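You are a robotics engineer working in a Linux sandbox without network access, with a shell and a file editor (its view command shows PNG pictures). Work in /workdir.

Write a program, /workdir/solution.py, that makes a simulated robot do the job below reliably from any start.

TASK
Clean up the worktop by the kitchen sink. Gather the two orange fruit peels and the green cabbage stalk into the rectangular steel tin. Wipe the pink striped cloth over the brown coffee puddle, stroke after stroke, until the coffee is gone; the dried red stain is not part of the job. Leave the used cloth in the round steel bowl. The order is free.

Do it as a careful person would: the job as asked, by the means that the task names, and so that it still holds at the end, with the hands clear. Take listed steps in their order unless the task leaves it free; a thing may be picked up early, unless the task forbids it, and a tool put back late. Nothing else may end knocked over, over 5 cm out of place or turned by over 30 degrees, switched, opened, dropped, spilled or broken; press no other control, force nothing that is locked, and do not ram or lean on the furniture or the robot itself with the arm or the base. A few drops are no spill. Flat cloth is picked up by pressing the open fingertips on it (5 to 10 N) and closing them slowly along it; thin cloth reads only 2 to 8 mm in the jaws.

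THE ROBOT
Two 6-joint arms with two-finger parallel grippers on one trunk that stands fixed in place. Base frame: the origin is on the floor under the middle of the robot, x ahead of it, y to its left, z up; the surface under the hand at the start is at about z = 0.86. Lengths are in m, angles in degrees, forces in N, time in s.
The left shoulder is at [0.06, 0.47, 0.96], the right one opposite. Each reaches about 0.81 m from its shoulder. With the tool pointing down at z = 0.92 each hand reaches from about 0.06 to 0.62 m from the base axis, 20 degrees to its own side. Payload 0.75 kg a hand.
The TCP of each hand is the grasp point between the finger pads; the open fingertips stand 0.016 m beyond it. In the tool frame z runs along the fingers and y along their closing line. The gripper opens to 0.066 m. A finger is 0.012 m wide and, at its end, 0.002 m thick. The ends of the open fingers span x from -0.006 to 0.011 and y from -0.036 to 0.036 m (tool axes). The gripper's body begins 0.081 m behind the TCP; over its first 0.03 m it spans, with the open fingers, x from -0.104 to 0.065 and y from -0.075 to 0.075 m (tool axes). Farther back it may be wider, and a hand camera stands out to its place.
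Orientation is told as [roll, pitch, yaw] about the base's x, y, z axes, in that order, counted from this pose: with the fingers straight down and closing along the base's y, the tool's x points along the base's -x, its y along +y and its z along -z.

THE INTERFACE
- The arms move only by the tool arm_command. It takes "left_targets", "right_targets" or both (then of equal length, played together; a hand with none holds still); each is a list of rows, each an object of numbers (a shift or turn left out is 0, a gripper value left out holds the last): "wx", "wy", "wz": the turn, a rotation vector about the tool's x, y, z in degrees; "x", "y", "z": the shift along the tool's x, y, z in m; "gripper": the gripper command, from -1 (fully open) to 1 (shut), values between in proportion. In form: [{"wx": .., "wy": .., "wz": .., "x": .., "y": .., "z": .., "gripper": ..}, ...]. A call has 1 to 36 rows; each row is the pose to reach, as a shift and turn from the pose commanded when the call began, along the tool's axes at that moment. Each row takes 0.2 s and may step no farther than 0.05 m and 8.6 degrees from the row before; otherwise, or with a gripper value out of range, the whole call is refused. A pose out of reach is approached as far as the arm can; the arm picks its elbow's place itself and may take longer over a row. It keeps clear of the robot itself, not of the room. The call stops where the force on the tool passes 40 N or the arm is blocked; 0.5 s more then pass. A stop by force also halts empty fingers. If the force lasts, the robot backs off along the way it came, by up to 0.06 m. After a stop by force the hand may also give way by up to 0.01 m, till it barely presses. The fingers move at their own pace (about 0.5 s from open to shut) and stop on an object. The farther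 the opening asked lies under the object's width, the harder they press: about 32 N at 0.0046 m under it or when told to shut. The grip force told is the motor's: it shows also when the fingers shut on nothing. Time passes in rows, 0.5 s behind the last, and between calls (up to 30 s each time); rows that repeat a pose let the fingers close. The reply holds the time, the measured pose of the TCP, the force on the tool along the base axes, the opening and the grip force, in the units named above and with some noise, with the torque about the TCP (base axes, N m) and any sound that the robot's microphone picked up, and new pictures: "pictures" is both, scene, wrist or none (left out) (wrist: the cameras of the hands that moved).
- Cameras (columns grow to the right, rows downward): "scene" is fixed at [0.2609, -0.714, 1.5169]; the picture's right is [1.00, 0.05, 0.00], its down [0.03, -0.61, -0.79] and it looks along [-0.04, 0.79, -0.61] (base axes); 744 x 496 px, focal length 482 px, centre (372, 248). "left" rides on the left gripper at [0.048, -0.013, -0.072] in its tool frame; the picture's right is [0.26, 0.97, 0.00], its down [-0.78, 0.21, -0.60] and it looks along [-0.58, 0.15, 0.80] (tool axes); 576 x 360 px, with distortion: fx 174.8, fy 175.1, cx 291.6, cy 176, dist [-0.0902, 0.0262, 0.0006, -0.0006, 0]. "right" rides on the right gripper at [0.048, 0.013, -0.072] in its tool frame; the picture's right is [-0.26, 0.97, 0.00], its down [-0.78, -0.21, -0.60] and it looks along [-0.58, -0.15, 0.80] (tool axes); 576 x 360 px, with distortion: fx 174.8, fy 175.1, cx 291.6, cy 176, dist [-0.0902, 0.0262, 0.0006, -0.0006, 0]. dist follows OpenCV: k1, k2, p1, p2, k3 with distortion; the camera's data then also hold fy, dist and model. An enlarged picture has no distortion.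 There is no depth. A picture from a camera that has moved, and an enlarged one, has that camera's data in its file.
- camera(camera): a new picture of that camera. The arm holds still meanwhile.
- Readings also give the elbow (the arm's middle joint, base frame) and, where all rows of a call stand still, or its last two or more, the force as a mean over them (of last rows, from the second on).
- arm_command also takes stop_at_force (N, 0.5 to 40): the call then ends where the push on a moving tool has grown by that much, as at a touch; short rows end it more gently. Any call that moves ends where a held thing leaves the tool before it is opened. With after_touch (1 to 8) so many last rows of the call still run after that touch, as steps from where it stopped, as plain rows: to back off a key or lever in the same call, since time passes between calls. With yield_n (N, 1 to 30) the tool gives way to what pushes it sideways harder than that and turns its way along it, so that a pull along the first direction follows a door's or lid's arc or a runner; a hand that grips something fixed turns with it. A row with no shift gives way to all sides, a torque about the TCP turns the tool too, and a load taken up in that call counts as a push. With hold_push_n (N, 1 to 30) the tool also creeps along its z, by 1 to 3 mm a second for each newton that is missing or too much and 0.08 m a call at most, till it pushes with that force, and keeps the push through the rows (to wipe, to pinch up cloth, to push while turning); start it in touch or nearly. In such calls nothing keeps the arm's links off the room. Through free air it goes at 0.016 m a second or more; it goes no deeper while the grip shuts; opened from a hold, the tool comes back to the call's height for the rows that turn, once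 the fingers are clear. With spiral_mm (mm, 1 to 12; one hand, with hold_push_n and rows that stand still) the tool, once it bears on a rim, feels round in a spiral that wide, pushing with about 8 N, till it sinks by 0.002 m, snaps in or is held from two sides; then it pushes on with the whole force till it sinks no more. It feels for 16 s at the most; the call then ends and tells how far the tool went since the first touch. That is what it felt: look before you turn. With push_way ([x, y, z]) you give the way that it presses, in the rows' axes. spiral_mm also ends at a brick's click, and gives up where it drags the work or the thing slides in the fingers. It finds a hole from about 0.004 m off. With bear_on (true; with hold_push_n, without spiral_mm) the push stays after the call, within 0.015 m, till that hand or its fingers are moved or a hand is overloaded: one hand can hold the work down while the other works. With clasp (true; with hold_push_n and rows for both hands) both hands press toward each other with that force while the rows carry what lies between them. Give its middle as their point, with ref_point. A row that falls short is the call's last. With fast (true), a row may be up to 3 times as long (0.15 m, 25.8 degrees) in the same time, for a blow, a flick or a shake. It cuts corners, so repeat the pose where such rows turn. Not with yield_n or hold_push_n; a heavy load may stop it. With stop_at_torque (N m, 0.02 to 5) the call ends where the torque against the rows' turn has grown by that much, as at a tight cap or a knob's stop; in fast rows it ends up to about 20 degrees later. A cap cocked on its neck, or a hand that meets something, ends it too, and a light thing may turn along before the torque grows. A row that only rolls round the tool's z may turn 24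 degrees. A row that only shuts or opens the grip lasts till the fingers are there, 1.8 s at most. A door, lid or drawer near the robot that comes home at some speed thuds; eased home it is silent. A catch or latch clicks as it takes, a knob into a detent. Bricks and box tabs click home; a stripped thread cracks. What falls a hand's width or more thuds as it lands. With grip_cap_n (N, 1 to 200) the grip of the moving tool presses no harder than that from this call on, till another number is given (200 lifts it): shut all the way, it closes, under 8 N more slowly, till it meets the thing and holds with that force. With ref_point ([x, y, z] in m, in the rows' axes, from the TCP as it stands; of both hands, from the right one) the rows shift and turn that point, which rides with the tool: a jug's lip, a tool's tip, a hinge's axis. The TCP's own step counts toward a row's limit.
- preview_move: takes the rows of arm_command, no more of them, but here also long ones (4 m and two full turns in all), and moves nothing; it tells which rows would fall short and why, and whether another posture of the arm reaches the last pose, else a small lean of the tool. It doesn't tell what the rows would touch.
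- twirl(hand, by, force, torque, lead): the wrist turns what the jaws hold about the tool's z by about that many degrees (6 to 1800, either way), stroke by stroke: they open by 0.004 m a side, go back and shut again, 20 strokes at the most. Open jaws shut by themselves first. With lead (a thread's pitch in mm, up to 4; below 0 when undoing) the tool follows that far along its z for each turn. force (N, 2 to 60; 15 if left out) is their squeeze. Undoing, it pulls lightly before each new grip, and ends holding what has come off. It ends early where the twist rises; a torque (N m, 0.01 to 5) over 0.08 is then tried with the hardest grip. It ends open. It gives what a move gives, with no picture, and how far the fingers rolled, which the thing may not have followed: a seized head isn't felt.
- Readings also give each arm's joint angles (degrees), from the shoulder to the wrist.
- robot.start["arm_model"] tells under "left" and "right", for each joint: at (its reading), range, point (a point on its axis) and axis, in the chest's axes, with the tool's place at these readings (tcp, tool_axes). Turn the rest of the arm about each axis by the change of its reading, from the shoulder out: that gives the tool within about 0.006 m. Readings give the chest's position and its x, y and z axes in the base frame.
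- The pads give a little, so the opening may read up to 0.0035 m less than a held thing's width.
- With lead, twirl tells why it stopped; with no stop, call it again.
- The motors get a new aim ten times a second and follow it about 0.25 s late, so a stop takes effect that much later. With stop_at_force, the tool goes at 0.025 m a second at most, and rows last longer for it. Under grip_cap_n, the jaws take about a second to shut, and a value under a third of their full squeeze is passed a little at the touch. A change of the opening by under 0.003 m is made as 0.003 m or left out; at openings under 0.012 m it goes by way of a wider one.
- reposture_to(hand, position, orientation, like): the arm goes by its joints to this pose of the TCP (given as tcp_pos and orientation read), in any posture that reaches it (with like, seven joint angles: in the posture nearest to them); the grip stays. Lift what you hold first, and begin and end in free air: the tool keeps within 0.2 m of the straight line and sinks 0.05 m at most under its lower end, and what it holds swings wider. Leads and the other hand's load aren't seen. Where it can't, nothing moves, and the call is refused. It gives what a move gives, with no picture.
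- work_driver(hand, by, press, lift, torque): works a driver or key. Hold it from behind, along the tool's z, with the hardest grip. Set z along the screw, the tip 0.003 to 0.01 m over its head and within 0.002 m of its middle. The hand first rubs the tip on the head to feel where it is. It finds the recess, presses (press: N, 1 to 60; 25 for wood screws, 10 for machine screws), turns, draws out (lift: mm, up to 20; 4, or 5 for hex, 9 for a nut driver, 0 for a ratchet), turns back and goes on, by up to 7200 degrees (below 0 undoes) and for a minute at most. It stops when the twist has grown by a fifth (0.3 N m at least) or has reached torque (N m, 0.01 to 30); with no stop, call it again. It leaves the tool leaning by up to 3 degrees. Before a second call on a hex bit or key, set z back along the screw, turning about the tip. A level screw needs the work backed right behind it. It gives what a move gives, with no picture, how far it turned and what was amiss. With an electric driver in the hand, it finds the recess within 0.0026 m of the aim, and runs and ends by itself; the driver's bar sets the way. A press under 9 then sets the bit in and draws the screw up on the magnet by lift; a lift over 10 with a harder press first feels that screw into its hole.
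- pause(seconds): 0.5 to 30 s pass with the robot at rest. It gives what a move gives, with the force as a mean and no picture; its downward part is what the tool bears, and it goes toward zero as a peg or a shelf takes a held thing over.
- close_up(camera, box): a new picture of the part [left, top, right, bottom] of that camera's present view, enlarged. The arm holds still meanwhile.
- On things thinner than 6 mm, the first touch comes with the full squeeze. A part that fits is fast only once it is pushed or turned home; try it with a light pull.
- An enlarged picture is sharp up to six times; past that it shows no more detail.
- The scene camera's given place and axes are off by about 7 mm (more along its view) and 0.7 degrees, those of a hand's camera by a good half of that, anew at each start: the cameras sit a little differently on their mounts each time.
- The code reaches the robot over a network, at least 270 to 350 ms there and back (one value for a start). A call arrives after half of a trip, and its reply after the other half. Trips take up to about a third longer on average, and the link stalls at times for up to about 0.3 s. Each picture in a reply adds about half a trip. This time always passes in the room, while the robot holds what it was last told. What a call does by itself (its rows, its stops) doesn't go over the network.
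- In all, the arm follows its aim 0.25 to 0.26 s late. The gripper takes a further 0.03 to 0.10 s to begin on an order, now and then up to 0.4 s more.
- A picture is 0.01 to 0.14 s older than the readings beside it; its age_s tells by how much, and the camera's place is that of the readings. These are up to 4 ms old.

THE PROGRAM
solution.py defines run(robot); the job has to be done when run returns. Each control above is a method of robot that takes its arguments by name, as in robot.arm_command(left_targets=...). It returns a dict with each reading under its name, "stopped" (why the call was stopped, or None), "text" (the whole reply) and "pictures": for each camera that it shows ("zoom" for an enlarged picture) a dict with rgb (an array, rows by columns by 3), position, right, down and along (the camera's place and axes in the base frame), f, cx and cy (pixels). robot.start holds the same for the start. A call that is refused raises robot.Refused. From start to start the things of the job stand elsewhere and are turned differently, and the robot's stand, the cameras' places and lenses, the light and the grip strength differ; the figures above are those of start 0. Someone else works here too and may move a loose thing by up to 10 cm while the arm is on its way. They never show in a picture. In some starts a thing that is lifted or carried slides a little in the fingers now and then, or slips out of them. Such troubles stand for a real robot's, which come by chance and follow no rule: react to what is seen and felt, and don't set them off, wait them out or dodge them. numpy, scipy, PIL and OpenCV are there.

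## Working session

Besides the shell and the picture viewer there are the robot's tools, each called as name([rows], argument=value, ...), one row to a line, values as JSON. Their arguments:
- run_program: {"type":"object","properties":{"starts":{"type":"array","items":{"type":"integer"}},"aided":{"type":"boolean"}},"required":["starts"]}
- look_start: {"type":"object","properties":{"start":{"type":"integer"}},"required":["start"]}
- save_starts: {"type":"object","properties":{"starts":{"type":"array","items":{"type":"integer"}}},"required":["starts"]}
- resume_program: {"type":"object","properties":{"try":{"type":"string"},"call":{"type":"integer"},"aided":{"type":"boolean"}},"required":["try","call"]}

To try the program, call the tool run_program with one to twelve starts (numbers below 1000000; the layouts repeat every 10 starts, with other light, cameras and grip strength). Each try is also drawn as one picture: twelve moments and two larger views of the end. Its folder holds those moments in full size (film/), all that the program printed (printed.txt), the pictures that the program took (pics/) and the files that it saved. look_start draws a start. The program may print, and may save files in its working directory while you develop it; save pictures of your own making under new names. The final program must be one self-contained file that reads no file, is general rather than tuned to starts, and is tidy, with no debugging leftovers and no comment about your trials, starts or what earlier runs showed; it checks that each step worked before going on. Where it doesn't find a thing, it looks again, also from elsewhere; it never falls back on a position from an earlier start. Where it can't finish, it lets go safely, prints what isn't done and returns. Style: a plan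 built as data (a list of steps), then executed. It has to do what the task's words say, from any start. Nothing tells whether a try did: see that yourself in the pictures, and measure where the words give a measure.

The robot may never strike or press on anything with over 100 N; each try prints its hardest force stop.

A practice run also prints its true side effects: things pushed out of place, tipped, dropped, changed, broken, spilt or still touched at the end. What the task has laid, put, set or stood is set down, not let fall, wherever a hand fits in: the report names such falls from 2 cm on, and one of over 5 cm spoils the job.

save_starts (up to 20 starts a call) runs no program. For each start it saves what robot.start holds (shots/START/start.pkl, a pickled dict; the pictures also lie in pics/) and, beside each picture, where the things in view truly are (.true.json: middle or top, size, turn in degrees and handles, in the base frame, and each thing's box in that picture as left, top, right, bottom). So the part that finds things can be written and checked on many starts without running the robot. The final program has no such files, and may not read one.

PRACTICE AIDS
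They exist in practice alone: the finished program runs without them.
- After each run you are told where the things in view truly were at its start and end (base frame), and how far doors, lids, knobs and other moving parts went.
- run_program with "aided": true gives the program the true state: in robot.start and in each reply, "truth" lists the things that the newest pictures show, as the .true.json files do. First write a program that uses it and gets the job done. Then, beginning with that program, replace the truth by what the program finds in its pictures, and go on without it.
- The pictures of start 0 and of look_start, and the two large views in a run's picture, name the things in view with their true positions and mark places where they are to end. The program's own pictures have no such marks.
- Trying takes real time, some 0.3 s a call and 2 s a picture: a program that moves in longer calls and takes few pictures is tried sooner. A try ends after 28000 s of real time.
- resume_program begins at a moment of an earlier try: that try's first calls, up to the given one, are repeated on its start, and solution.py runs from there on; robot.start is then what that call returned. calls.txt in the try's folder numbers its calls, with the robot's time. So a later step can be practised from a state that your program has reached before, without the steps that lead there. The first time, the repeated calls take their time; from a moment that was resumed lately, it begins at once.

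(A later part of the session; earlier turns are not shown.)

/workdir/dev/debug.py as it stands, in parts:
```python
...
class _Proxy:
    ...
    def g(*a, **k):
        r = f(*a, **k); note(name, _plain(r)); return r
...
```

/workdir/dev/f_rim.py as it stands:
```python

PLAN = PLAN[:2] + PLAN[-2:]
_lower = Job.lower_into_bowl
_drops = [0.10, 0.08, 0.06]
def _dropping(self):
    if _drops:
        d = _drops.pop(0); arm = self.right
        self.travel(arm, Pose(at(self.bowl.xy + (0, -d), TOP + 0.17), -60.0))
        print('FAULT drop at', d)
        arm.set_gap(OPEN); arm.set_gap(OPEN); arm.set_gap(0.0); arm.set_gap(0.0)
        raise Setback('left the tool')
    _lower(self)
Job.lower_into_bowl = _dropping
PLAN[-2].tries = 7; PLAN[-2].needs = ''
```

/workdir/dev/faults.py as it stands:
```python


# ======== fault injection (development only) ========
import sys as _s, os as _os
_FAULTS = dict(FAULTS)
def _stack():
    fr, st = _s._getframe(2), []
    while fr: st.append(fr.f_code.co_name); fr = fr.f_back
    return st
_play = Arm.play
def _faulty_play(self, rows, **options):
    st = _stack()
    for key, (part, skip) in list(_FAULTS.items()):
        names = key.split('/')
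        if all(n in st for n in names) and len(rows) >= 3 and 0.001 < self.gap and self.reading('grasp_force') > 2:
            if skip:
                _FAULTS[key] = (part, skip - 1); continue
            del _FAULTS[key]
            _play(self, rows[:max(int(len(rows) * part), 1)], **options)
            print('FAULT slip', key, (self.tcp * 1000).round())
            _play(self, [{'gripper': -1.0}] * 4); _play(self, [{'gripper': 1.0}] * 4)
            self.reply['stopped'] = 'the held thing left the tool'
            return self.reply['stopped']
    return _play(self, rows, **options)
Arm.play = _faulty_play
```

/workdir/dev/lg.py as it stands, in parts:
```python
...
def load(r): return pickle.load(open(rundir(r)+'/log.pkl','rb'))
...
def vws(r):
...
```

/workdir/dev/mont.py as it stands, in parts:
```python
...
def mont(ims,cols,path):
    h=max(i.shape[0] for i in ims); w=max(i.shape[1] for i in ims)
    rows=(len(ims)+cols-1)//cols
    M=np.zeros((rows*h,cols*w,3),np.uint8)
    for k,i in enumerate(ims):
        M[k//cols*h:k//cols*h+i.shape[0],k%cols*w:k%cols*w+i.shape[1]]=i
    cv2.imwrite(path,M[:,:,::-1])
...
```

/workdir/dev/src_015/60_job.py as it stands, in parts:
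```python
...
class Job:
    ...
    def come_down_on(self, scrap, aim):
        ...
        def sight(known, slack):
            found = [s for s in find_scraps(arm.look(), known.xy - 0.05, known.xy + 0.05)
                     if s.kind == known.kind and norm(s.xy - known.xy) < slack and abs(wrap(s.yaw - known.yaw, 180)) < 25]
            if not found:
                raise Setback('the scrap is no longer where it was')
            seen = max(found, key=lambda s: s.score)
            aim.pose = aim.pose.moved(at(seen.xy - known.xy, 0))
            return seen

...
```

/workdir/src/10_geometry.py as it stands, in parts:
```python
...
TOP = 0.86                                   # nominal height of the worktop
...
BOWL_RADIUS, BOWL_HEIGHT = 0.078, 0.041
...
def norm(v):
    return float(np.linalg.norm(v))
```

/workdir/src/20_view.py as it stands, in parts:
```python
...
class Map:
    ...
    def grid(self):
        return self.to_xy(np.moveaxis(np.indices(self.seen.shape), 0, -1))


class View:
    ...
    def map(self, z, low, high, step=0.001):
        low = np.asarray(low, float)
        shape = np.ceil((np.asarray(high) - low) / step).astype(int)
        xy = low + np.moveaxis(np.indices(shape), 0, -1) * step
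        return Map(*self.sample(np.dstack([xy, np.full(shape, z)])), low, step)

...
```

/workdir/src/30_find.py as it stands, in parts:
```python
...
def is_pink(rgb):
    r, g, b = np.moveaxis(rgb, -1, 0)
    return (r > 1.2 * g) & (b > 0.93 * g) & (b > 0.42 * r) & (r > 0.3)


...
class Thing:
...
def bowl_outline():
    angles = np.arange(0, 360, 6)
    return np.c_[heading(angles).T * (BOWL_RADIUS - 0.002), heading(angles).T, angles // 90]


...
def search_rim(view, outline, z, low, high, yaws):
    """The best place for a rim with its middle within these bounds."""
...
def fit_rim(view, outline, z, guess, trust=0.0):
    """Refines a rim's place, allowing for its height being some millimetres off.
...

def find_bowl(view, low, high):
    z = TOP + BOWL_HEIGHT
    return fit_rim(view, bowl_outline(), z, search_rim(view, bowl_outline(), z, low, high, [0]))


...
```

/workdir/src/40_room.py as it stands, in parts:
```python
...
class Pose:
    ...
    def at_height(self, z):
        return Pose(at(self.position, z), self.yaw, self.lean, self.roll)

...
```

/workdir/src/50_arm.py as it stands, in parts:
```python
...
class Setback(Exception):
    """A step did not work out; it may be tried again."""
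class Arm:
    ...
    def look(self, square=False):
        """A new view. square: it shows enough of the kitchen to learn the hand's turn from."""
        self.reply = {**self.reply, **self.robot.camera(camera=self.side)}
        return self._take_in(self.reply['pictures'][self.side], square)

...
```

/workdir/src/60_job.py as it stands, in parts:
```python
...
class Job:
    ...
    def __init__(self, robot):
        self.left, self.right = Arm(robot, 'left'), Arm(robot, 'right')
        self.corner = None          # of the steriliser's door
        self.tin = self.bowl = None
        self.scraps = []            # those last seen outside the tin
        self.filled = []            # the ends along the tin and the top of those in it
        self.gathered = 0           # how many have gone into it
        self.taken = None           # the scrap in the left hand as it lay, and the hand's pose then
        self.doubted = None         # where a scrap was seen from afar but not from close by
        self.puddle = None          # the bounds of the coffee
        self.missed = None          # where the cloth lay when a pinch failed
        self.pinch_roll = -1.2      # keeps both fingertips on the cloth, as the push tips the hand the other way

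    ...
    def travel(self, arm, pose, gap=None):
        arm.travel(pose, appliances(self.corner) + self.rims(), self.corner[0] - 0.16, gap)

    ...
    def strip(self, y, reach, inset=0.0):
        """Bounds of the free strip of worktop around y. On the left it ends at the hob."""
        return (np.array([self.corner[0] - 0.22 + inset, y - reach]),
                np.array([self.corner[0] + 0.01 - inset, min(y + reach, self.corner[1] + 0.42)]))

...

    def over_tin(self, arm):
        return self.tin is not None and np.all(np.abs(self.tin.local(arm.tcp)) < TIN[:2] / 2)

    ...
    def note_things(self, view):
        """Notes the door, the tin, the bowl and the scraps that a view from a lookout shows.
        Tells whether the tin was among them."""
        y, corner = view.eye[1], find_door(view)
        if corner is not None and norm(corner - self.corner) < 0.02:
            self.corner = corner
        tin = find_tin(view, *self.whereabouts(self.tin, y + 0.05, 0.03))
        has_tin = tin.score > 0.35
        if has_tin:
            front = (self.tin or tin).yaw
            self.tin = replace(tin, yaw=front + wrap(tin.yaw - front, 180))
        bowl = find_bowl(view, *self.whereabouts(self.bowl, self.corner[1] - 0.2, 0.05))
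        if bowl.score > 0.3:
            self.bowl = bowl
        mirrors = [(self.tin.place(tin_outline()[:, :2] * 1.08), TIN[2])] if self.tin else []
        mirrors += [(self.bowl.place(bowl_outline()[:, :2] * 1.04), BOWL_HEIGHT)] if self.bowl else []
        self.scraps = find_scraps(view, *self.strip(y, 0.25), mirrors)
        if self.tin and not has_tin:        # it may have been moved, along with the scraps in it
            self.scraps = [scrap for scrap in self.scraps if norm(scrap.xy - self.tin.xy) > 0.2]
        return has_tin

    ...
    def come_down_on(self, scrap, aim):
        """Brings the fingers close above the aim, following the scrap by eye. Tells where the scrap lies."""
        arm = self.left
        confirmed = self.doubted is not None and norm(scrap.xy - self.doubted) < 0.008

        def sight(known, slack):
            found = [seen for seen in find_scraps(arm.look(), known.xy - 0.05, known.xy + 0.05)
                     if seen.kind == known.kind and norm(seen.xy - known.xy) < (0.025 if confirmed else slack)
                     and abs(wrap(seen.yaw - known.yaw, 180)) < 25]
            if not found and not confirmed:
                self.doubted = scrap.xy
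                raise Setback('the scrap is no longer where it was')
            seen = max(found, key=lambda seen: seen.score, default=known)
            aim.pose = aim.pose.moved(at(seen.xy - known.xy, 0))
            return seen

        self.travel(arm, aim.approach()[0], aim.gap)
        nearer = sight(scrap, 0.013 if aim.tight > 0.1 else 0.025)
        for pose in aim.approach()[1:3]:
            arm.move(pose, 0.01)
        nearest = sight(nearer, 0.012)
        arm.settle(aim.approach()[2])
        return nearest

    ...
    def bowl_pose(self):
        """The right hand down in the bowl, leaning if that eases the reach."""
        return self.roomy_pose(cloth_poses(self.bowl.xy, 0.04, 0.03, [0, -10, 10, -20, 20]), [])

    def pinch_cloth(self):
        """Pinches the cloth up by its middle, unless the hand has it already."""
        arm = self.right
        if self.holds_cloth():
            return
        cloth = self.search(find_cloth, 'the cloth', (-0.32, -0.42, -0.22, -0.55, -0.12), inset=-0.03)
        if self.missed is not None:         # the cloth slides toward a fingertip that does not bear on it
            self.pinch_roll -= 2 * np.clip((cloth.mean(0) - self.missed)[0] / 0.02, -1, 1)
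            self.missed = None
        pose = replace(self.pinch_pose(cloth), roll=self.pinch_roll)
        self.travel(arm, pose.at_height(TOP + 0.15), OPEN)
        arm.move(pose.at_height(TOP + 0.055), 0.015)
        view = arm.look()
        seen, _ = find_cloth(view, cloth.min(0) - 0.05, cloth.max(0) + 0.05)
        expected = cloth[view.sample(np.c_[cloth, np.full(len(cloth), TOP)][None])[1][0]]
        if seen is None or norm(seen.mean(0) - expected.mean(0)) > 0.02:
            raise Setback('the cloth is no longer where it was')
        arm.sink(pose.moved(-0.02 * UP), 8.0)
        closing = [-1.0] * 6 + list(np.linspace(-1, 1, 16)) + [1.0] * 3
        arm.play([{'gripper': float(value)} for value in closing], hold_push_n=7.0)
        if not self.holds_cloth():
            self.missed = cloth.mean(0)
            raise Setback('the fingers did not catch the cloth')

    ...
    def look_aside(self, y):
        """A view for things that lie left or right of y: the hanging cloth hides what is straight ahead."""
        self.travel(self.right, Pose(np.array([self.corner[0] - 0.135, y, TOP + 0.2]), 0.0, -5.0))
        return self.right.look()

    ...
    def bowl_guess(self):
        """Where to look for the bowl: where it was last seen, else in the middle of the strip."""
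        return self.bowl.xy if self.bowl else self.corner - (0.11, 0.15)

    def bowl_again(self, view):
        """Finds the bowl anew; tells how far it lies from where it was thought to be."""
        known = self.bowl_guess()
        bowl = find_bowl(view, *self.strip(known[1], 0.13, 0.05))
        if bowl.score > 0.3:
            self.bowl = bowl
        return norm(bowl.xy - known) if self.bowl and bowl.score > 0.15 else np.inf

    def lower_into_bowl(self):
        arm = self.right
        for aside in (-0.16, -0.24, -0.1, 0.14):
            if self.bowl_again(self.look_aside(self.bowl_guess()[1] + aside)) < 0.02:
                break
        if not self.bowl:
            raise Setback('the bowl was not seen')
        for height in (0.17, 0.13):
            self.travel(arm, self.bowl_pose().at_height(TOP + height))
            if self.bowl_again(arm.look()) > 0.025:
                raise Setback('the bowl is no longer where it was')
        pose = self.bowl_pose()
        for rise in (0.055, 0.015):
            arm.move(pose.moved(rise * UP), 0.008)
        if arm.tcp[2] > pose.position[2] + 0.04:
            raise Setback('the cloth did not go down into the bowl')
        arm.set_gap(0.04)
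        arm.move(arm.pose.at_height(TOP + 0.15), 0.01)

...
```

run_program(starts=[104,101], aided=true)

```text
start 104: the program ran to its end; ended at 180 s after 85 calls; force stops 0; side effects: dish cloth was laid on the spill, not wiped over it; picture: runs/020_start104/film.png
truly, at the start (base frame, m): fruit peel middle [0.27, 0.118, 0.867], turned -103.0 degrees; steel loaf tin middle [0.351, 0.287, 0.89], turned 119.0 degrees; cabbage stalk middle [0.334, 0.104, 0.867], turned -90.0 degrees; fruit peel middle [0.42, 0.122, 0.867], turned -114.0 degrees; dish cloth middle [0.353, -0.203, 0.861], its own corners [[0.279, -0.123, 0.861], [0.274, -0.272, 0.862], [0.424, -0.28, 0.861], [0.428, -0.13, 0.862]], 100% lying open; scrap bowl middle [0.337, -0.038, 0.88], turned 179.0 degrees; UV steriliser start button middle [0.474, 0.16, 1.175], slid to -0.0 (shut 0.0, open 0.002); food waste dryer start button middle [0.468, -0.23, 1.03], slid to -0.0 (shut 0.0, open 0.002); steriliser door middle [0.466, 0.276, 1.009], turned to 0.0 degrees (shut 0.0, open 100.0); food waste dryer lid middle [0.598, -0.17, 1.124], turned to -0.0 degrees (shut 0.0, open 95.0); dishwasher program dial middle [0.256, -0.098, 0.737], turned to 0.0 degrees (shut 0.0, open 240.0); food waste dryer middle [0.6, -0.17, 0.97], turned -90.0 degrees; UV steriliser middle [0.615, 0.28, 1.035], turned -90.0 degrees
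truly, at the end (base frame, m): fruit peel middle [0.27, 0.118, 0.867], turned -103.0 degrees; steel loaf tin middle [0.351, 0.287, 0.89], turned 119.0 degrees; cabbage stalk middle [0.334, 0.104, 0.867], turned -90.0 degrees; fruit peel middle [0.42, 0.122, 0.867], turned -114.0 degrees; dish cloth middle [0.342, -0.136, 0.883], its own corners [[0.262, -0.081, 0.897], [0.355, -0.178, 0.861], [0.37, -0.198, 0.861], [0.368, -0.093, 0.871]], 46% lying open; scrap bowl middle [0.337, -0.038, 0.88], turned 179.0 degrees; UV steriliser start button middle [0.474, 0.16, 1.175], slid to -0.0 (shut 0.0, open 0.002); steriliser door middle [0.466, 0.276, 1.009], turned to 0.0 degrees (shut 0.0, open 100.0); food waste dryer start button middle [0.468, -0.23, 1.03], slid to -0.0 (shut 0.0, open 0.002); food waste dryer lid middle [0.598, -0.17, 1.124], turned to -0.0 degrees (shut 0.0, open 95.0); UV steriliser middle [0.615, 0.28, 1.035], turned -90.0 degrees; food waste dryer middle [0.6, -0.17, 0.97], turned -90.0 degrees; dishwasher program dial middle [0.256, -0.098, 0.737], turned to 0.0 degrees (shut 0.0, open 240.0); dial middle [0.43, 0.58, 0.908], turned to 0.0 degrees (shut 0.0, open 355.0); cutlery drawer middle [0.461, 0.361, 0.718], slid to 0.0 (shut 0.0, open 0.39)
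truly, parts that move: UV steriliser start button slides from 0 (shut) to 2 (open) mm: -0 at the start, -0 to -0 on the way, -0 at the end; food waste dryer start button slides from 0 (shut) to 2 (open) mm: -0 at the start, -0 to -0 on the way, -0 at the end; steriliser door turns from 0 (shut) to 100 (open) degrees: 0 at the start, 0 to 0 on the way, 0 at the end; food waste dryer lid turns from 0 (shut) to 95 (open) degrees: -0 at the start, -0 to -0 on the way, -0 at the end; dishwasher program dial turns from 0 (shut) to 240 (open) degrees: 0 at the start, 0 to 0 on the way, 0 at the end; dial turns from 0 (shut) to 355 (open) degrees: 0 at the start, 0 to 0 on the way, 0 at the end; cutlery drawer slides from 0 (shut) to 390 (open) mm: 0 at the start, 0 to 0 on the way, 0 at the end; dishwasher door turns from 0 (shut) to 88 (open) degrees: -0 at the start, -0 to -0 on the way, -0 at the end
FAULT drop at 0.1
leave the cloth in the bowl: left the tool
leave the cloth in the bowl: the cloth is no longer where it was
leave the cloth in the bowl: the cloth is no longer where it was
leave the cloth in the bowl: the cloth is no longer where it was
leave the cloth in the bowl: the cloth is no longer where it was
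leave the cloth in the bowl: the cloth is no longer where it was
leave the cloth in the bowl: the cloth is no longer where it was
Not done: leave the cloth in the bowl
cpu 6 s

start 101: the program ran to its end; ended at 171 s after 80 calls; force stops 0; side effects: dish cloth was laid on the spill, not wiped over it; picture: runs/020_start101/film.png
truly, at the start (base frame, m): fruit peel middle [0.329, 0.049, 0.867], turned -90.0 degrees; steel loaf tin middle [0.394, 0.256, 0.89], turned -25.0 degrees; cabbage stalk middle [0.391, 0.057, 0.867], turned 88.0 degrees; fruit peel middle [0.439, 0.049, 0.867], turned -90.0 degrees; dish cloth middle [0.403, -0.253, 0.861], its own corners [[0.329, -0.173, 0.861], [0.324, -0.322, 0.862], [0.474, -0.33, 0.861], [0.478, -0.18, 0.862]], 100% lying open; scrap bowl middle [0.39, -0.08, 0.88], turned -90.0 degrees; UV steriliser start button middle [0.523, 0.11, 1.175], slid to -0.0 (shut 0.0, open 0.002); steriliser door middle [0.516, 0.226, 1.009], turned to 0.0 degrees (shut 0.0, open 100.0); food waste dryer start button middle [0.518, -0.28, 1.03], slid to -0.0 (shut 0.0, open 0.002); dishwasher program dial middle [0.306, -0.148, 0.737], turned to 0.0 degrees (shut 0.0, open 240.0); food waste dryer lid middle [0.648, -0.22, 1.124], turned to -0.0 degrees (shut 0.0, open 95.0); UV steriliser middle [0.665, 0.23, 1.035], turned -90.0 degrees; food waste dryer middle [0.65, -0.22, 0.97], turned -90.0 degrees
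truly, at the end (base frame, m): fruit peel middle [0.329, 0.049, 0.867], turned -90.0 degrees; steel loaf tin middle [0.394, 0.256, 0.89], turned -25.0 degrees; cabbage stalk middle [0.391, 0.057, 0.867], turned 88.0 degrees; fruit peel middle [0.439, 0.049, 0.867], turned -90.0 degrees; dish cloth middle [0.397, -0.178, 0.884], its own corners [[0.365, -0.121, 0.867], [0.389, -0.22, 0.861], [0.431, -0.236, 0.861], [0.382, -0.141, 0.869]], 41% lying open; scrap bowl middle [0.39, -0.08, 0.88], turned -90.0 degrees; UV steriliser start button middle [0.523, 0.11, 1.175], slid to -0.0 (shut 0.0, open 0.002); steriliser door middle [0.516, 0.226, 1.009], turned to 0.0 degrees (shut 0.0, open 100.0); food waste dryer start button middle [0.518, -0.28, 1.03], slid to -0.0 (shut 0.0, open 0.002); food waste dryer lid middle [0.648, -0.22, 1.124], turned to -0.0 degrees (shut 0.0, open 95.0); UV steriliser middle [0.665, 0.23, 1.035], turned -90.0 degrees; food waste dryer middle [0.65, -0.22, 0.97], turned -90.0 degrees; dishwasher program dial middle [0.306, -0.148, 0.737], turned to 0.0 degrees (shut 0.0, open 240.0); dial middle [0.48, 0.53, 0.908], turned to 0.0 degrees (shut 0.0, open 355.0)
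truly, parts that move: UV steriliser start button slides from 0 (shut) to 2 (open) mm: -0 at the start, -0 to -0 on the way, -0 at the end; steriliser door turns from 0 (shut) to 100 (open) degrees: 0 at the start, 0 to 0 on the way, 0 at the end; food waste dryer start button slides from 0 (shut) to 2 (open) mm: -0 at the start, -0 to -0 on the way, -0 at the end; dishwasher program dial turns from 0 (shut) to 240 (open) degrees: 0 at the start, 0 to 0 on the way, 0 at the end; food waste dryer lid turns from 0 (shut) to 95 (open) degrees: -0 at the start, -0 to -0 on the way, -0 at the end; dishwasher start button slides from 0 (shut) to 2 (open) mm: -0 at the start, -0 to -0 on the way, -0 at the end; dial turns from 0 (shut) to 355 (open) degrees: 0 at the start, 0 to 0 on the way, 0 at the end; dishwasher door turns from 0 (shut) to 88 (open) degrees: -0 at the start, -0 to -0 on the way, -0 at the end
FAULT drop at 0.1
leave the cloth in the bowl: left the tool
leave the cloth in the bowl: the cloth is no longer where it was
leave the cloth in the bowl: the cloth is no longer where it was
leave the cloth in the bowl: the cloth is no longer where it was
leave the cloth in the bowl: the cloth is no longer where it was
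leave the cloth in the bowl: the cloth is no longer where it was
leave the cloth in the bowl: the cloth is no longer where it was
Not done: leave the cloth in the bowl
cpu 6 s
```

```bash
cd /workdir && for s in 104 101; do python dev/lg.py 020_start$s 20 38 | sed -E 's/p\([^ ]* T\([^ ]* s\([^ ]* p\([^ ]* //' | cut -c1-130; done; python - <<'E'
import sys; sys.path.insert(0,'/workdir/dev')
from lg import *
ims=[]
for r in ('020_start104','020_start101'):
    V=vws(r); ims+=[V[i].rgb for i in (7,8)]
    print([v.st.split('/')[-3:-1] for v in V[7:9]])
mont(ims,2,'/workdir/dev/z.png')
E
```

```text
21 r _dropping/set_gap (334,-138,1032) (0,1,-60) F (0,-2,-1) g65.7/0 
22 r _dropping/set_gap (334,-138,1032) (0,1,-60) F (0,-1,-1) g65.7/0 
23 r _dropping/set_gap (334,-138,1032) (0,1,-60) F (-2,-3,-3) g0.0/22 
24 r _dropping/set_gap (334,-138,1032) (0,1,-60) F (1,0,0) g0.0/22 
26 PIC6 cloth_is_in_bowl/look_from TRUE C(342,-136,883) B(337,-38,880)179.0
       find_bowl (335,-38)-4° s0.44
       lies_in_bowl False
28 PIC7 search/look_from 
       find_patch [('array', (3213, 2), array([ 0.34268845, -0.12624382])), np.float64(0.0)]
       best_aim (343,-141,878) -90,0,0 c123.0 t95.7
30 r lay_cloth/pinch_cloth (347,-137,921) (-2,2,-91) F (2,4,7) g65.7/0 
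31 PIC8 lay_cloth/pinch_cloth 
       find_patch [('array', (3012, 2), array([ 0.3162842 , -0.12881754])), np.float64(0.08066971080669716)]
32 r attempt/withdraw (345,-140,965) (-4,0,-91) F (-1,-1,-10) g65.7/0 
36 PIC9 cloth_is_in_bowl/look_from 
       find_bowl (335,-39)-7° s0.44
       lies_in_bowl False
38 PIC10 search/look_from 
       find_patch [('array', (3200, 2), array([ 0.34251563, -0.12656281])), np.float64(0.0)]
       best_aim (343,-142,878) -90,0,0 c123.0 t133.9
21 r _dropping/set_gap (391,-180,1033) (0,-2,-57) F (-8,-6,-2) g65.3/0 
22 r _dropping/set_gap (391,-180,1033) (0,-2,-57) F (-6,-6,-3) g65.3/0 
23 r _dropping/set_gap (391,-181,1033) (0,-2,-57) F (-10,-8,-4) g0.0/26 
24 r _dropping/set_gap (391,-181,1033) (0,-2,-57) F (-8,-8,-3) g0.0/26 
26 PIC6 cloth_is_in_bowl/look_from TRUE C(397,-177,886) B(390,-80,880)-90.0
       find_bowl (393,-82)-13° s0.43
       lies_in_bowl False
28 PIC7 search/look_from 
       find_patch [('array', (2557, 2), array([ 0.41168088, -0.17596513])), np.float64(0.0)]
       best_aim (412,-191,878) -90,0,0 c120.0 t78.6
30 r lay_cloth/pinch_cloth (415,-190,917) (0,-1,-89) F (4,2,6) g65.7/0 
31 PIC8 lay_cloth/pinch_cloth TRUE C(398,-177,884) B(390,-80,880)-90.0
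       find_patch [('array', (2748, 2), array([ 0.38711208, -0.1781414 ])), np.float64(0.13582342954159587)]
32 r attempt/withdraw (413,-191,964) (-2,-3,-89) F (-1,-1,-9) g65.7/0 
35 PIC9 cloth_is_in_bowl/look_from TRUE C(397,-177,885) B(390,-80,880)-90.0
       find_bowl (393,-82)-12° s0.44
       lies_in_bowl False
37 PIC10 search/look_from 
       find_patch [('array', (2539, 2), array([ 0.41150059, -0.17636409])), np.float64(0.0)]
       best_aim (412,-191,878) -90,0,0 c120.0 t74.2
[['search', 'look_from'], ['lay_cloth', 'pinch_cloth']]
[['search', 'look_from'], ['lay_cloth', 'pinch_cloth']]
```

View /workdir/dev/z.png

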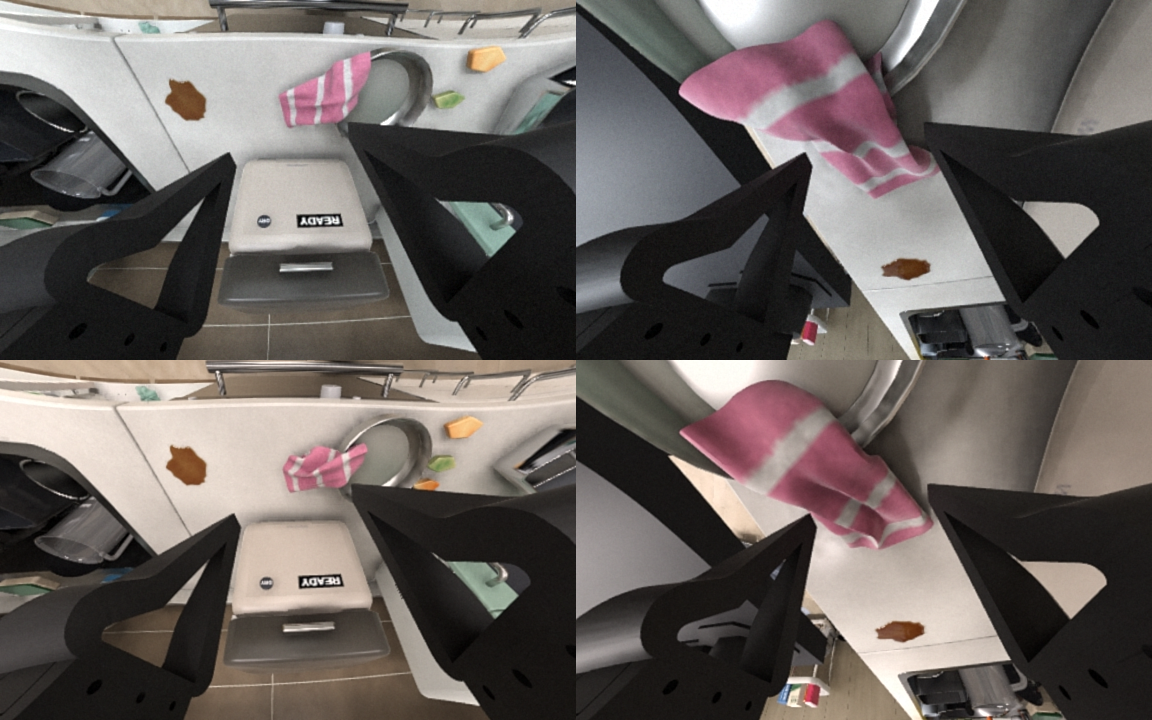

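```bash
cd /workdir && python - <<'E'
def sub(f,a,b):
    s=open(f).read(); assert s.count(a)==1,(f,a,s.count(a)); open(f,'w').write(s.replace(a,b))
f='src/60_job.py'
sub(f,"self.doubted = None         # where a scrap was seen from afar but not from close by","self.doubted = None         # where a thing was seen from afar but not from close by")
sub(f,'''    def over_tin(self, arm):
''','''    def is_confirmed(self, xy):
        """Whether a thing that was doubted has been seen at the same place once more."""
        return self.doubted is not None and norm(xy - self.doubted) < 0.008

    def doubt(self, xy, what):
        """A thing seen from afar does not show there from close by: it has to be looked for anew."""
        if not self.is_confirmed(xy):
            self.doubted = xy
            raise Setback(f'{what} is no longer where it was')

    def over_tin(self, arm):
''')
sub(f,'''        arm = self.left
        confirmed = self.doubted is not None and norm(scrap.xy - self.doubted) < 0.008
''','''        arm, confirmed = self.left, self.is_confirmed(scrap.xy)
''')
sub(f,'''            if not found and not confirmed:
                self.doubted = scrap.xy
                raise Setback('the scrap is no longer where it was')
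''','''            if not found:
                self.doubt(scrap.xy, 'the scrap')
''')
sub(f,'''            raise Setback('the cloth is no longer where it was')
''','''            self.doubt(cloth.mean(0), 'the cloth')
''')
sub(f,'''        for height in (0.17, 0.13):
            self.travel(arm, self.bowl_pose().at_height(TOP + height))
            if self.bowl_again(arm.look()) > 0.025:
                raise Setback('the bowl is no longer where it was')
''','''        from_afar = self.bowl
        for height in (0.17, 0.13):
            self.travel(arm, self.bowl_pose().at_height(TOP + height))
            if self.bowl_again(arm.look()) > 0.025:
                self.doubt(from_afar.xy, 'the bowl')
                self.bowl = from_afar
''')
E
grep -n "def lower_into_bowl" -A 24 src/60_job.py
```

```text
405:    def lower_into_bowl(self):
406-        arm = self.right
407-        for aside in (-0.16, -0.24, -0.1, 0.14):
408-            if self.bowl_again(self.look_aside(self.bowl_guess()[1] + aside)) < 0.02:
409-                break
410-        if not self.bowl:
411-            raise Setback('the bowl was not seen')
412-        from_afar = self.bowl
413-        for height in (0.17, 0.13):
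414-            self.travel(arm, self.bowl_pose().at_height(TOP + height))
415-            if self.bowl_again(arm.look()) > 0.025:
416-                self.doubt(from_afar.xy, 'the bowl')
417-                self.bowl = from_afar
418-        pose = self.bowl_pose()
419-        for rise in (0.055, 0.015):
420-            arm.move(pose.moved(rise * UP), 0.008)
421-        if arm.tcp[2] > pose.position[2] + 0.04:
422-            raise Setback('the cloth did not go down into the bowl')
423-        arm.set_gap(0.04)
424-        arm.move(arm.pose.at_height(TOP + 0.15), 0.01)
425-
426-    def cloth_is_in_bowl(self):
427-        view = self.look_from(self.right, self.bowl_guess()[1] - self.corner[1])
428-        self.bowl_again(view)
429-        return self.bowl is not None and lies_in_bowl(view, self.bowl)
```

```bash
cd /workdir && cat > dev/bowlstat.py <<'E'
import sys,glob,os; sys.path.insert(0,'/workdir/dev')
from lg import *
from collections import defaultdict
S=defaultdict(list)
for d in sorted(glob.glob('/workdir/runs/01[5689]*')):
    r=os.path.basename(d); L=load(r); st=''; rec=[]
    for e in L:
        if e[0]=='camera': st='/'.join([x for x in e[1].split('/') if x not in('look','<genexpr>')][-2:]); z=e[3]['right_tcp_pos'][2]
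        if e[0]=='note' and e[1][0]=='find_bowl': rec.append((st+(' hi' if z>1.01 else ' lo' if z<1.0 else '')*('lay_cloth/lower' in st),e[1][1]))
    ref=np.median([b['xy'] for _,b in rec if b['score']>0.3],0)
    for st,b in rec: S[st,bool(np.linalg.norm(b['xy']-ref)<0.012)].append(b['score'])
for k in sorted(S): print(k,len(S[k]),np.percentile(S[k],[0,10,50,100]).round(2))
E
python dev/bowlstat.py
```

```text
Traceback (most recent call last):
  File "/workdir/dev/bowlstat.py", line 8, in <module>
    if e[0]=='camera': st='/'.join([x for x in e[1].split('/') if x not in('look','<genexpr>')][-2:]); z=e[3]['right_tcp_pos'][2]
                                                                                                         ~~~~^^^^^^^^^^^^^^^^^
KeyError: 'right_tcp_pos'
```

```bash
cd /workdir && sed -i "s/z=e\[3\]\['right_tcp_pos'\]\[2\]/z=list(e[3]['pictures'].values())[0]['position'][2]-0.07/" dev/bowlstat.py && python dev/bowlstat.py
```

```text
('cloth_is_in_bowl/look_from', False) 7 [0.26 0.27 0.29 0.32]
('cloth_is_in_bowl/look_from', True) 17 [0.3  0.32 0.37 0.49]
('find_vessels/look_from', False) 4 [0.2  0.2  0.21 0.23]
('find_vessels/look_from', True) 44 [0.26 0.3  0.37 0.53]
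('lay_cloth/lower_into_bowl', False) 1 [0.36 0.36 0.36 0.36]
('lay_cloth/lower_into_bowl', True) 3 [0.36 0.37 0.39 0.41]
('lay_cloth/lower_into_bowl hi', False) 1 [0.41 0.41 0.41 0.41]
('lay_cloth/lower_into_bowl hi', True) 26 [0.31 0.38 0.41 0.48]
('lay_cloth/lower_into_bowl lo', True) 22 [0.29 0.32 0.38 0.46]
('lower_into_bowl/look_aside', True) 27 [0.33 0.39 0.43 0.57]
('scraps_in_sight/look_from', False) 85 [0.18 0.19 0.23 0.34]
('scraps_in_sight/look_from', True) 102 [0.24 0.26 0.31 0.56]
```

```bash
cd /workdir && cat >> dev/bowlstat.py <<'E'
for d in sorted(glob.glob('/workdir/runs/01[5689]*')):
    r=os.path.basename(d); L=load(r); rec=[]
    for e in L:
        if e[0]=='camera': st=[x for x in e[1].split('/') if x not in('look','<genexpr>')][-2]
        if e[0]=='note' and e[1][0]=='find_bowl': rec.append((st,e[1][1]))
    ref=np.median([b['xy'] for _,b in rec if b['score']>0.3],0)
    for st,b in rec:
        if b['score']>0.285 and np.linalg.norm(b['xy']-ref)>0.011: print(r,st,f3(b['xy']-ref),round(b['score'],2))
E
python dev/bowlstat.py | tail -n +12
```

```text
('scraps_in_sight/look_from', True) 102 [0.24 0.26 0.31 0.56]
015_start50 lay_cloth (-10,5) 0.31
015_start55 cloth_is_in_bowl (-14,1) 0.31
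015_start59 scraps_in_sight (67,332) 0.29
016_start62 scraps_in_sight (0,16) 0.34
016_start62 cloth_is_in_bowl (-12,2) 0.3
016_start65 scraps_in_sight (-21,20) 0.3
016_start65 scraps_in_sight (-22,48) 0.29
016_start65 cloth_is_in_bowl (-14,-2) 0.31
016_start67 scraps_in_sight (-5,56) 0.29
016_start67 lay_cloth (-12,5) 0.41
016_start67 lay_cloth (-12,5) 0.36
016_start67 cloth_is_in_bowl (-27,4) 0.29
016_start68 scraps_in_sight (-16,23) 0.29
018_start777778 cloth_is_in_bowl (-20,3) 0.32
```

```bash
cd /workdir && cat > dev/bowl2.py <<'E'
import sys,glob,os; sys.path.insert(0,'/workdir/dev')
from lg import *
from multiprocessing import Pool
def one(r):
    V=[(v,n[1]) for v in vws(r) for n in v.notes if n[0]=='find_bowl']
    ref=np.median([b['xy'] for _,b in V if b['score']>0.3],0); out=[]
    for v,b in V:
        st=[x for x in v.st.split('/') if x not in('look','<genexpr>')][-2]
        if st not in('scraps_in_sight','cloth_is_in_bowl'): continue
        stay=fit_rim(v,bowl_outline(),TOP+BOWL_HEIGHT,Thing(ref),trust=0.0005)
        off=[fit_rim(v,bowl_outline(),TOP+BOWL_HEIGHT,Thing(ref+d),trust=0.0005).score for d in ((0,-0.06),(0.03,0.04))]
        out.append((st=='cloth_is_in_bowl',norm(b['xy']-ref),b['score'],stay.score,norm(stay.xy-ref),max(off)))
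    return out
R=[os.path.basename(d) for d in sorted(glob.glob('/workdir/runs/01[68]*'))]
with Pool(4) as p: A=np.array(sum(p.map(one,R),[]))
for k in (0,1):
    a=A[A[:,0]==k]; w=a[(a[:,1]>0.012)&(a[:,2]>0.25)]; g=a[(a[:,1]<0.012)&(a[:,2]>0.3)]
    print(k,'wrong: lead over staying',(w[:,2]-w[:,3]).round(2),'stay err',(w[:,4]*1000).round())
    print('  right: lead over a stale place',np.percentile(g[:,2]-g[:,5],[0,10,50]).round(2))
E
nproc; python dev/bowl2.py
```

```text
2
0 wrong: lead over staying [ 0.08 -0.02 -0.03 -0.03 -0.04 -0.02 -0.03  0.04 -0.03  0.13 -0.01  0.05  0.05  0.  ] stay err [3. 2. 3. 2. 3. 1. 4. 2. 7. 5. 1. 5. 2. 3.]
  right: lead over a stale place [0.23 0.23 0.28]
1 wrong: lead over staying [-0.04 -0.08 -0.02 -0.08 -0.06] stay err [2. 4. 5. 5. 5.]
  right: lead over a stale place [0.24 0.27 0.3 ]
```

```bash
cd /workdir && python - <<'E'
def sub(f,a,b):
    s=open(f).read(); assert s.count(a)==1,(f,a,s.count(a)); open(f,'w').write(s.replace(a,b))
sub('src/30_find.py','''def find_bowl(view, low, high):
    z = TOP + BOWL_HEIGHT
    return fit_rim(view, bowl_outline(), z, search_rim(view, bowl_outline(), z, low, high, [0]))
''','''def find_bowl(view, low, high, known):
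    """A known bowl is taken to stand where it stood, unless its rim fits clearly better elsewhere."""
    z = TOP + BOWL_HEIGHT
    bowl = fit_rim(view, bowl_outline(), z, search_rim(view, bowl_outline(), z, low, high, [0]))
    stayed = fit_rim(view, bowl_outline(), z, known, trust=0.0005) if known else bowl
    return stayed if stayed.score > bowl.score - 0.1 else bowl
''')
f='src/60_job.py'
sub(f,"self.corner[1] - 0.2, 0.05))","self.corner[1] - 0.2, 0.05), self.bowl)")
sub(f,"*self.strip(known[1], 0.13, 0.05))","*self.strip(known[1], 0.13, 0.05), self.bowl)")
sub(f,'''        for aside in (-0.16, -0.24, -0.1, 0.14):
            if self.bowl_again(self.look_aside(self.bowl_guess()[1] + aside)) < 0.02:
                break
        if not self.bowl:
            raise Setback('the bowl was not seen')
''','''        views = (self.look_aside(self.bowl_guess()[1] + aside) for aside in (-0.16, -0.24, -0.1, 0.14))
        if not any(self.bowl_again(view) < 0.02 for view in views):
            raise Setback('the bowl was not seen')
''')
E
sed -i 's/PLAN\[-2\].tries = 7/PLAN[-2].tries = 10/' dev/f_rim.py; dev/build.sh dev/f_rim.py
```

```text
(no output)
```

run_program(starts=[104,101], aided=true)

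```text
start 104: the program ran to its end; ended at 235 s after 101 calls; force stops 0; side effects: dish cloth was laid on the spill, not wiped over it; picture: runs/021_start104/film.png
truly, at the start (base frame, m): fruit peel middle [0.27, 0.118, 0.867], turned -103.0 degrees; steel loaf tin middle [0.351, 0.287, 0.89], turned 119.0 degrees; cabbage stalk middle [0.334, 0.104, 0.867], turned -90.0 degrees; fruit peel middle [0.42, 0.122, 0.867], turned -114.0 degrees; dish cloth middle [0.353, -0.203, 0.861], its own corners [[0.279, -0.123, 0.861], [0.274, -0.272, 0.862], [0.424, -0.28, 0.861], [0.428, -0.13, 0.862]], 100% lying open; scrap bowl middle [0.337, -0.038, 0.88], turned 179.0 degrees; UV steriliser start button middle [0.474, 0.16, 1.175], slid to -0.0 (shut 0.0, open 0.002); food waste dryer start button middle [0.468, -0.23, 1.03], slid to -0.0 (shut 0.0, open 0.002); steriliser door middle [0.466, 0.276, 1.009], turned to 0.0 degrees (shut 0.0, open 100.0); food waste dryer lid middle [0.598, -0.17, 1.124], turned to -0.0 degrees (shut 0.0, open 95.0); dishwasher program dial middle [0.256, -0.098, 0.737], turned to 0.0 degrees (shut 0.0, open 240.0); food waste dryer middle [0.6, -0.17, 0.97], turned -90.0 degrees; UV steriliser middle [0.615, 0.28, 1.035], turned -90.0 degrees
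truly, at the end (base frame, m): fruit peel middle [0.27, 0.118, 0.867], turned -103.0 degrees; steel loaf tin middle [0.351, 0.287, 0.89], turned 119.0 degrees; cabbage stalk middle [0.334, 0.104, 0.867], turned -90.0 degrees; fruit peel middle [0.42, 0.122, 0.867], turned -114.0 degrees; dish cloth middle [0.333, -0.033, 0.879], its own corners [[0.269, -0.064, 0.874], [0.385, -0.022, 0.868], [0.35, 0.026, 0.872], [0.324, -0.032, 0.868]], 34% lying open; scrap bowl middle [0.335, -0.039, 0.88], turned -180.0 degrees; UV steriliser start button middle [0.474, 0.16, 1.175], slid to -0.0 (shut 0.0, open 0.002); steriliser door middle [0.466, 0.276, 1.009], turned to 0.0 degrees (shut 0.0, open 100.0); food waste dryer start button middle [0.468, -0.23, 1.03], slid to -0.0 (shut 0.0, open 0.002); food waste dryer lid middle [0.598, -0.17, 1.124], turned to -0.0 degrees (shut 0.0, open 95.0); UV steriliser middle [0.615, 0.28, 1.035], turned -90.0 degrees; food waste dryer middle [0.6, -0.17, 0.97], turned -90.0 degrees; dishwasher program dial middle [0.256, -0.098, 0.737], turned to 0.0 degrees (shut 0.0, open 240.0); dial middle [0.43, 0.58, 0.908], turned to 0.0 degrees (shut 0.0, open 355.0)
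truly, parts that move: UV steriliser start button slides from 0 (shut) to 2 (open) mm: -0 at the start, -0 to -0 on the way, -0 at the end; food waste dryer start button slides from 0 (shut) to 2 (open) mm: -0 at the start, -0 to -0 on the way, -0 at the end; steriliser door turns from 0 (shut) to 100 (open) degrees: 0 at the start, 0 to 0 on the way, 0 at the end; food waste dryer lid turns from 0 (shut) to 95 (open) degrees: -0 at the start, -0 to -0 on the way, -0 at the end; dishwasher program dial turns from 0 (shut) to 240 (open) degrees: 0 at the start, 0 to 0 on the way, 0 at the end; dial turns from 0 (shut) to 355 (open) degrees: 0 at the start, 0 to 0 on the way, 0 at the end; cutlery drawer slides from 0 (shut) to 390 (open) mm: 0 at the start, 0 to 0 on the way, 0 at the end; dishwasher door turns from 0 (shut) to 88 (open) degrees: -0 at the start, -0 to -0 on the way, -0 at the end
FAULT drop at 0.1
leave the cloth in the bowl: left the tool
leave the cloth in the bowl: the cloth is no longer where it was
FAULT drop at 0.08
leave the cloth in the bowl: left the tool
leave the cloth in the bowl: the cloth is no longer where it was
FAULT drop at 0.06
leave the cloth in the bowl: left the tool
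All done.
cpu 8 s

start 101: the program ran to its end; ended at 162 s after 69 calls; force stops 0; side effects: none; picture: runs/021_start101/film.png
truly, at the start (base frame, m): fruit peel middle [0.329, 0.049, 0.867], turned -90.0 degrees; steel loaf tin middle [0.394, 0.256, 0.89], turned -25.0 degrees; cabbage stalk middle [0.391, 0.057, 0.867], turned 88.0 degrees; fruit peel middle [0.439, 0.049, 0.867], turned -90.0 degrees; dish cloth middle [0.403, -0.253, 0.861], its own corners [[0.329, -0.173, 0.861], [0.324, -0.322, 0.862], [0.474, -0.33, 0.861], [0.478, -0.18, 0.862]], 100% lying open; scrap bowl middle [0.39, -0.08, 0.88], turned -90.0 degrees; UV steriliser start button middle [0.523, 0.11, 1.175], slid to -0.0 (shut 0.0, open 0.002); steriliser door middle [0.516, 0.226, 1.009], turned to 0.0 degrees (shut 0.0, open 100.0); food waste dryer start button middle [0.518, -0.28, 1.03], slid to -0.0 (shut 0.0, open 0.002); dishwasher program dial middle [0.306, -0.148, 0.737], turned to 0.0 degrees (shut 0.0, open 240.0); food waste dryer lid middle [0.648, -0.22, 1.124], turned to -0.0 degrees (shut 0.0, open 95.0); UV steriliser middle [0.665, 0.23, 1.035], turned -90.0 degrees; food waste dryer middle [0.65, -0.22, 0.97], turned -90.0 degrees
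truly, at the end (base frame, m): fruit peel middle [0.329, 0.049, 0.867], turned -90.0 degrees; steel loaf tin middle [0.394, 0.256, 0.89], turned -25.0 degrees; cabbage stalk middle [0.391, 0.057, 0.867], turned 88.0 degrees; fruit peel middle [0.439, 0.049, 0.867], turned -90.0 degrees; dish cloth middle [0.39, -0.133, 0.886], its own corners [[0.352, -0.074, 0.867], [0.431, -0.152, 0.882], [0.456, -0.142, 0.87], [0.371, -0.079, 0.867]], 41% lying open; scrap bowl middle [0.39, -0.08, 0.88], turned -90.0 degrees; UV steriliser start button middle [0.523, 0.11, 1.175], slid to -0.0 (shut 0.0, open 0.002); steriliser door middle [0.516, 0.226, 1.009], turned to 0.0 degrees (shut 0.0, open 100.0); food waste dryer start button middle [0.518, -0.28, 1.03], slid to -0.0 (shut 0.0, open 0.002); food waste dryer lid middle [0.648, -0.22, 1.124], turned to -0.0 degrees (shut 0.0, open 95.0); UV steriliser middle [0.665, 0.23, 1.035], turned -90.0 degrees; food waste dryer middle [0.65, -0.22, 0.97], turned -90.0 degrees; dishwasher program dial middle [0.306, -0.148, 0.737], turned to 0.0 degrees (shut 0.0, open 240.0); dial middle [0.48, 0.53, 0.908], turned to 0.0 degrees (shut 0.0, open 355.0)
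truly, parts that move: UV steriliser start button slides from 0 (shut) to 2 (open) mm: -0 at the start, -0 to -0 on the way, -0 at the end; steriliser door turns from 0 (shut) to 100 (open) degrees: 0 at the start, 0 to 0 on the way, 0 at the end; food waste dryer start button slides from 0 (shut) to 2 (open) mm: -0 at the start, -0 to -0 on the way, -0 at the end; dishwasher program dial turns from 0 (shut) to 240 (open) degrees: 0 at the start, 0 to 0 on the way, 0 at the end; food waste dryer lid turns from 0 (shut) to 95 (open) degrees: -0 at the start, -0 to -0 on the way, -0 at the end; dishwasher start button slides from 0 (shut) to 2 (open) mm: -0 at the start, -0 to -0 on the way, -0 at the end; dial turns from 0 (shut) to 355 (open) degrees: 0 at the start, 0 to 0 on the way, 0 at the end; dishwasher door turns from 0 (shut) to 88 (open) degrees: -0 at the start, -0 to -0 on the way, -0 at the end
FAULT drop at 0.1
leave the cloth in the bowl: left the tool
leave the cloth in the bowl: the cloth is no longer where it was
FAULT drop at 0.08
leave the cloth in the bowl: left the tool
FAULT drop at 0.06
leave the cloth in the bowl: left the tool
All done.
cpu 5 s
```

```bash
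cd /workdir && cat > dev/inbowl.py <<'E'
import sys,glob,os; sys.path.insert(0,'/workdir/dev')
from lg import *
ims=[]
for d in sorted(glob.glob('/workdir/runs/0*')):
    r=os.path.basename(d)
    if not any(r.startswith(p) for p in sys.argv[1:]): continue
    V=vws(r); ref=None
    for i,v in enumerate(V):
        b=[n[1] for n in v.notes if n[0]=='find_bowl']
        if b and b[0]['score']>0.3 and 'cloth_is_in' not in v.st: ref=Thing(b[0]['xy'])
        if 'cloth_is_in' not in v.st or (r[:3]=='021' and i<4): continue
        bowl=find_bowl(v,ref.xy-0.05,ref.xy+0.05,ref); bowl=bowl if bowl.score>0.3 else ref
        pl=v.map(TOP+BOWL_HEIGHT,bowl.xy-0.12,bowl.xy+0.12,0.002); pink=is_pink(cv2.blur(pl.rgb,(3,3)))&pl.seen
        R=np.linalg.norm(pl.grid()-bowl.xy,axis=-1)
        print(r,i,'in %.0f out %.1f cm2'%((pink&(R<0.083)).sum()*.04,(pink&(R>=0.083)).sum()*.04),'mid off %.0f'%(1000*norm(pl.grid()[pink].mean(0)-bowl.xy)))
        im=(pl.rgb*160).clip(0,255).astype(np.uint8).copy(); cv2.circle(im,(60,60),41,(0,255,255),1); ims.append(im)
mont(ims,10,'/workdir/dev/z.png')
E
python dev/inbowl.py 016 018 019 021
```

```text
016_start60 35 in 62 out 0.0 cm2 mid off 14
016_start61 35 in 70 out 0.0 cm2 mid off 18
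016_start62 38 in 65 out 0.0 cm2 mid off 22
016_start63 38 in 55 out 0.0 cm2 mid off 25
016_start64 35 in 81 out 0.0 cm2 mid off 20
016_start65 36 in 62 out 0.0 cm2 mid off 23
016_start66 35 in 68 out 0.0 cm2 mid off 15
016_start67 35 in 81 out 0.0 cm2 mid off 15
016_start68 35 in 62 out 0.0 cm2 mid off 13
016_start69 35 in 61 out 0.0 cm2 mid off 16
018_start1203 38 in 55 out 0.0 cm2 mid off 27
018_start350 40 in 70 out 0.0 cm2 mid off 22
018_start40514 38 in 71 out 0.0 cm2 mid off 15
018_start5621 35 in 66 out 0.0 cm2 mid off 27
018_start777778 41 in 67 out 0.0 cm2 mid off 18
018_start91239 42 in 50 out 0.0 cm2 mid off 25
019_start100 12 in 39 out 0.0 cm2 mid off 27
019_start103 11 in 65 out 0.0 cm2 mid off 26
021_start101 6 in 24 out 31.3 cm2 mid off 82
021_start101 9 in 24 out 31.2 cm2 mid off 81
021_start101 12 in 23 out 26.8 cm2 mid off 80
021_start101 15 in 54 out 4.3 cm2 mid off 45
021_start104 6 in 21 out 21.3 cm2 mid off 79
021_start104 9 in 22 out 21.7 cm2 mid off 79
021_start104 12 in 34 out 21.9 cm2 mid off 69
021_start104 15 in 34 out 21.0 cm2 mid off 68
021_start104 18 in 17 out 30.9 cm2 mid off 85
021_start104 24 in 63 out 0.0 cm2 mid off 17
```

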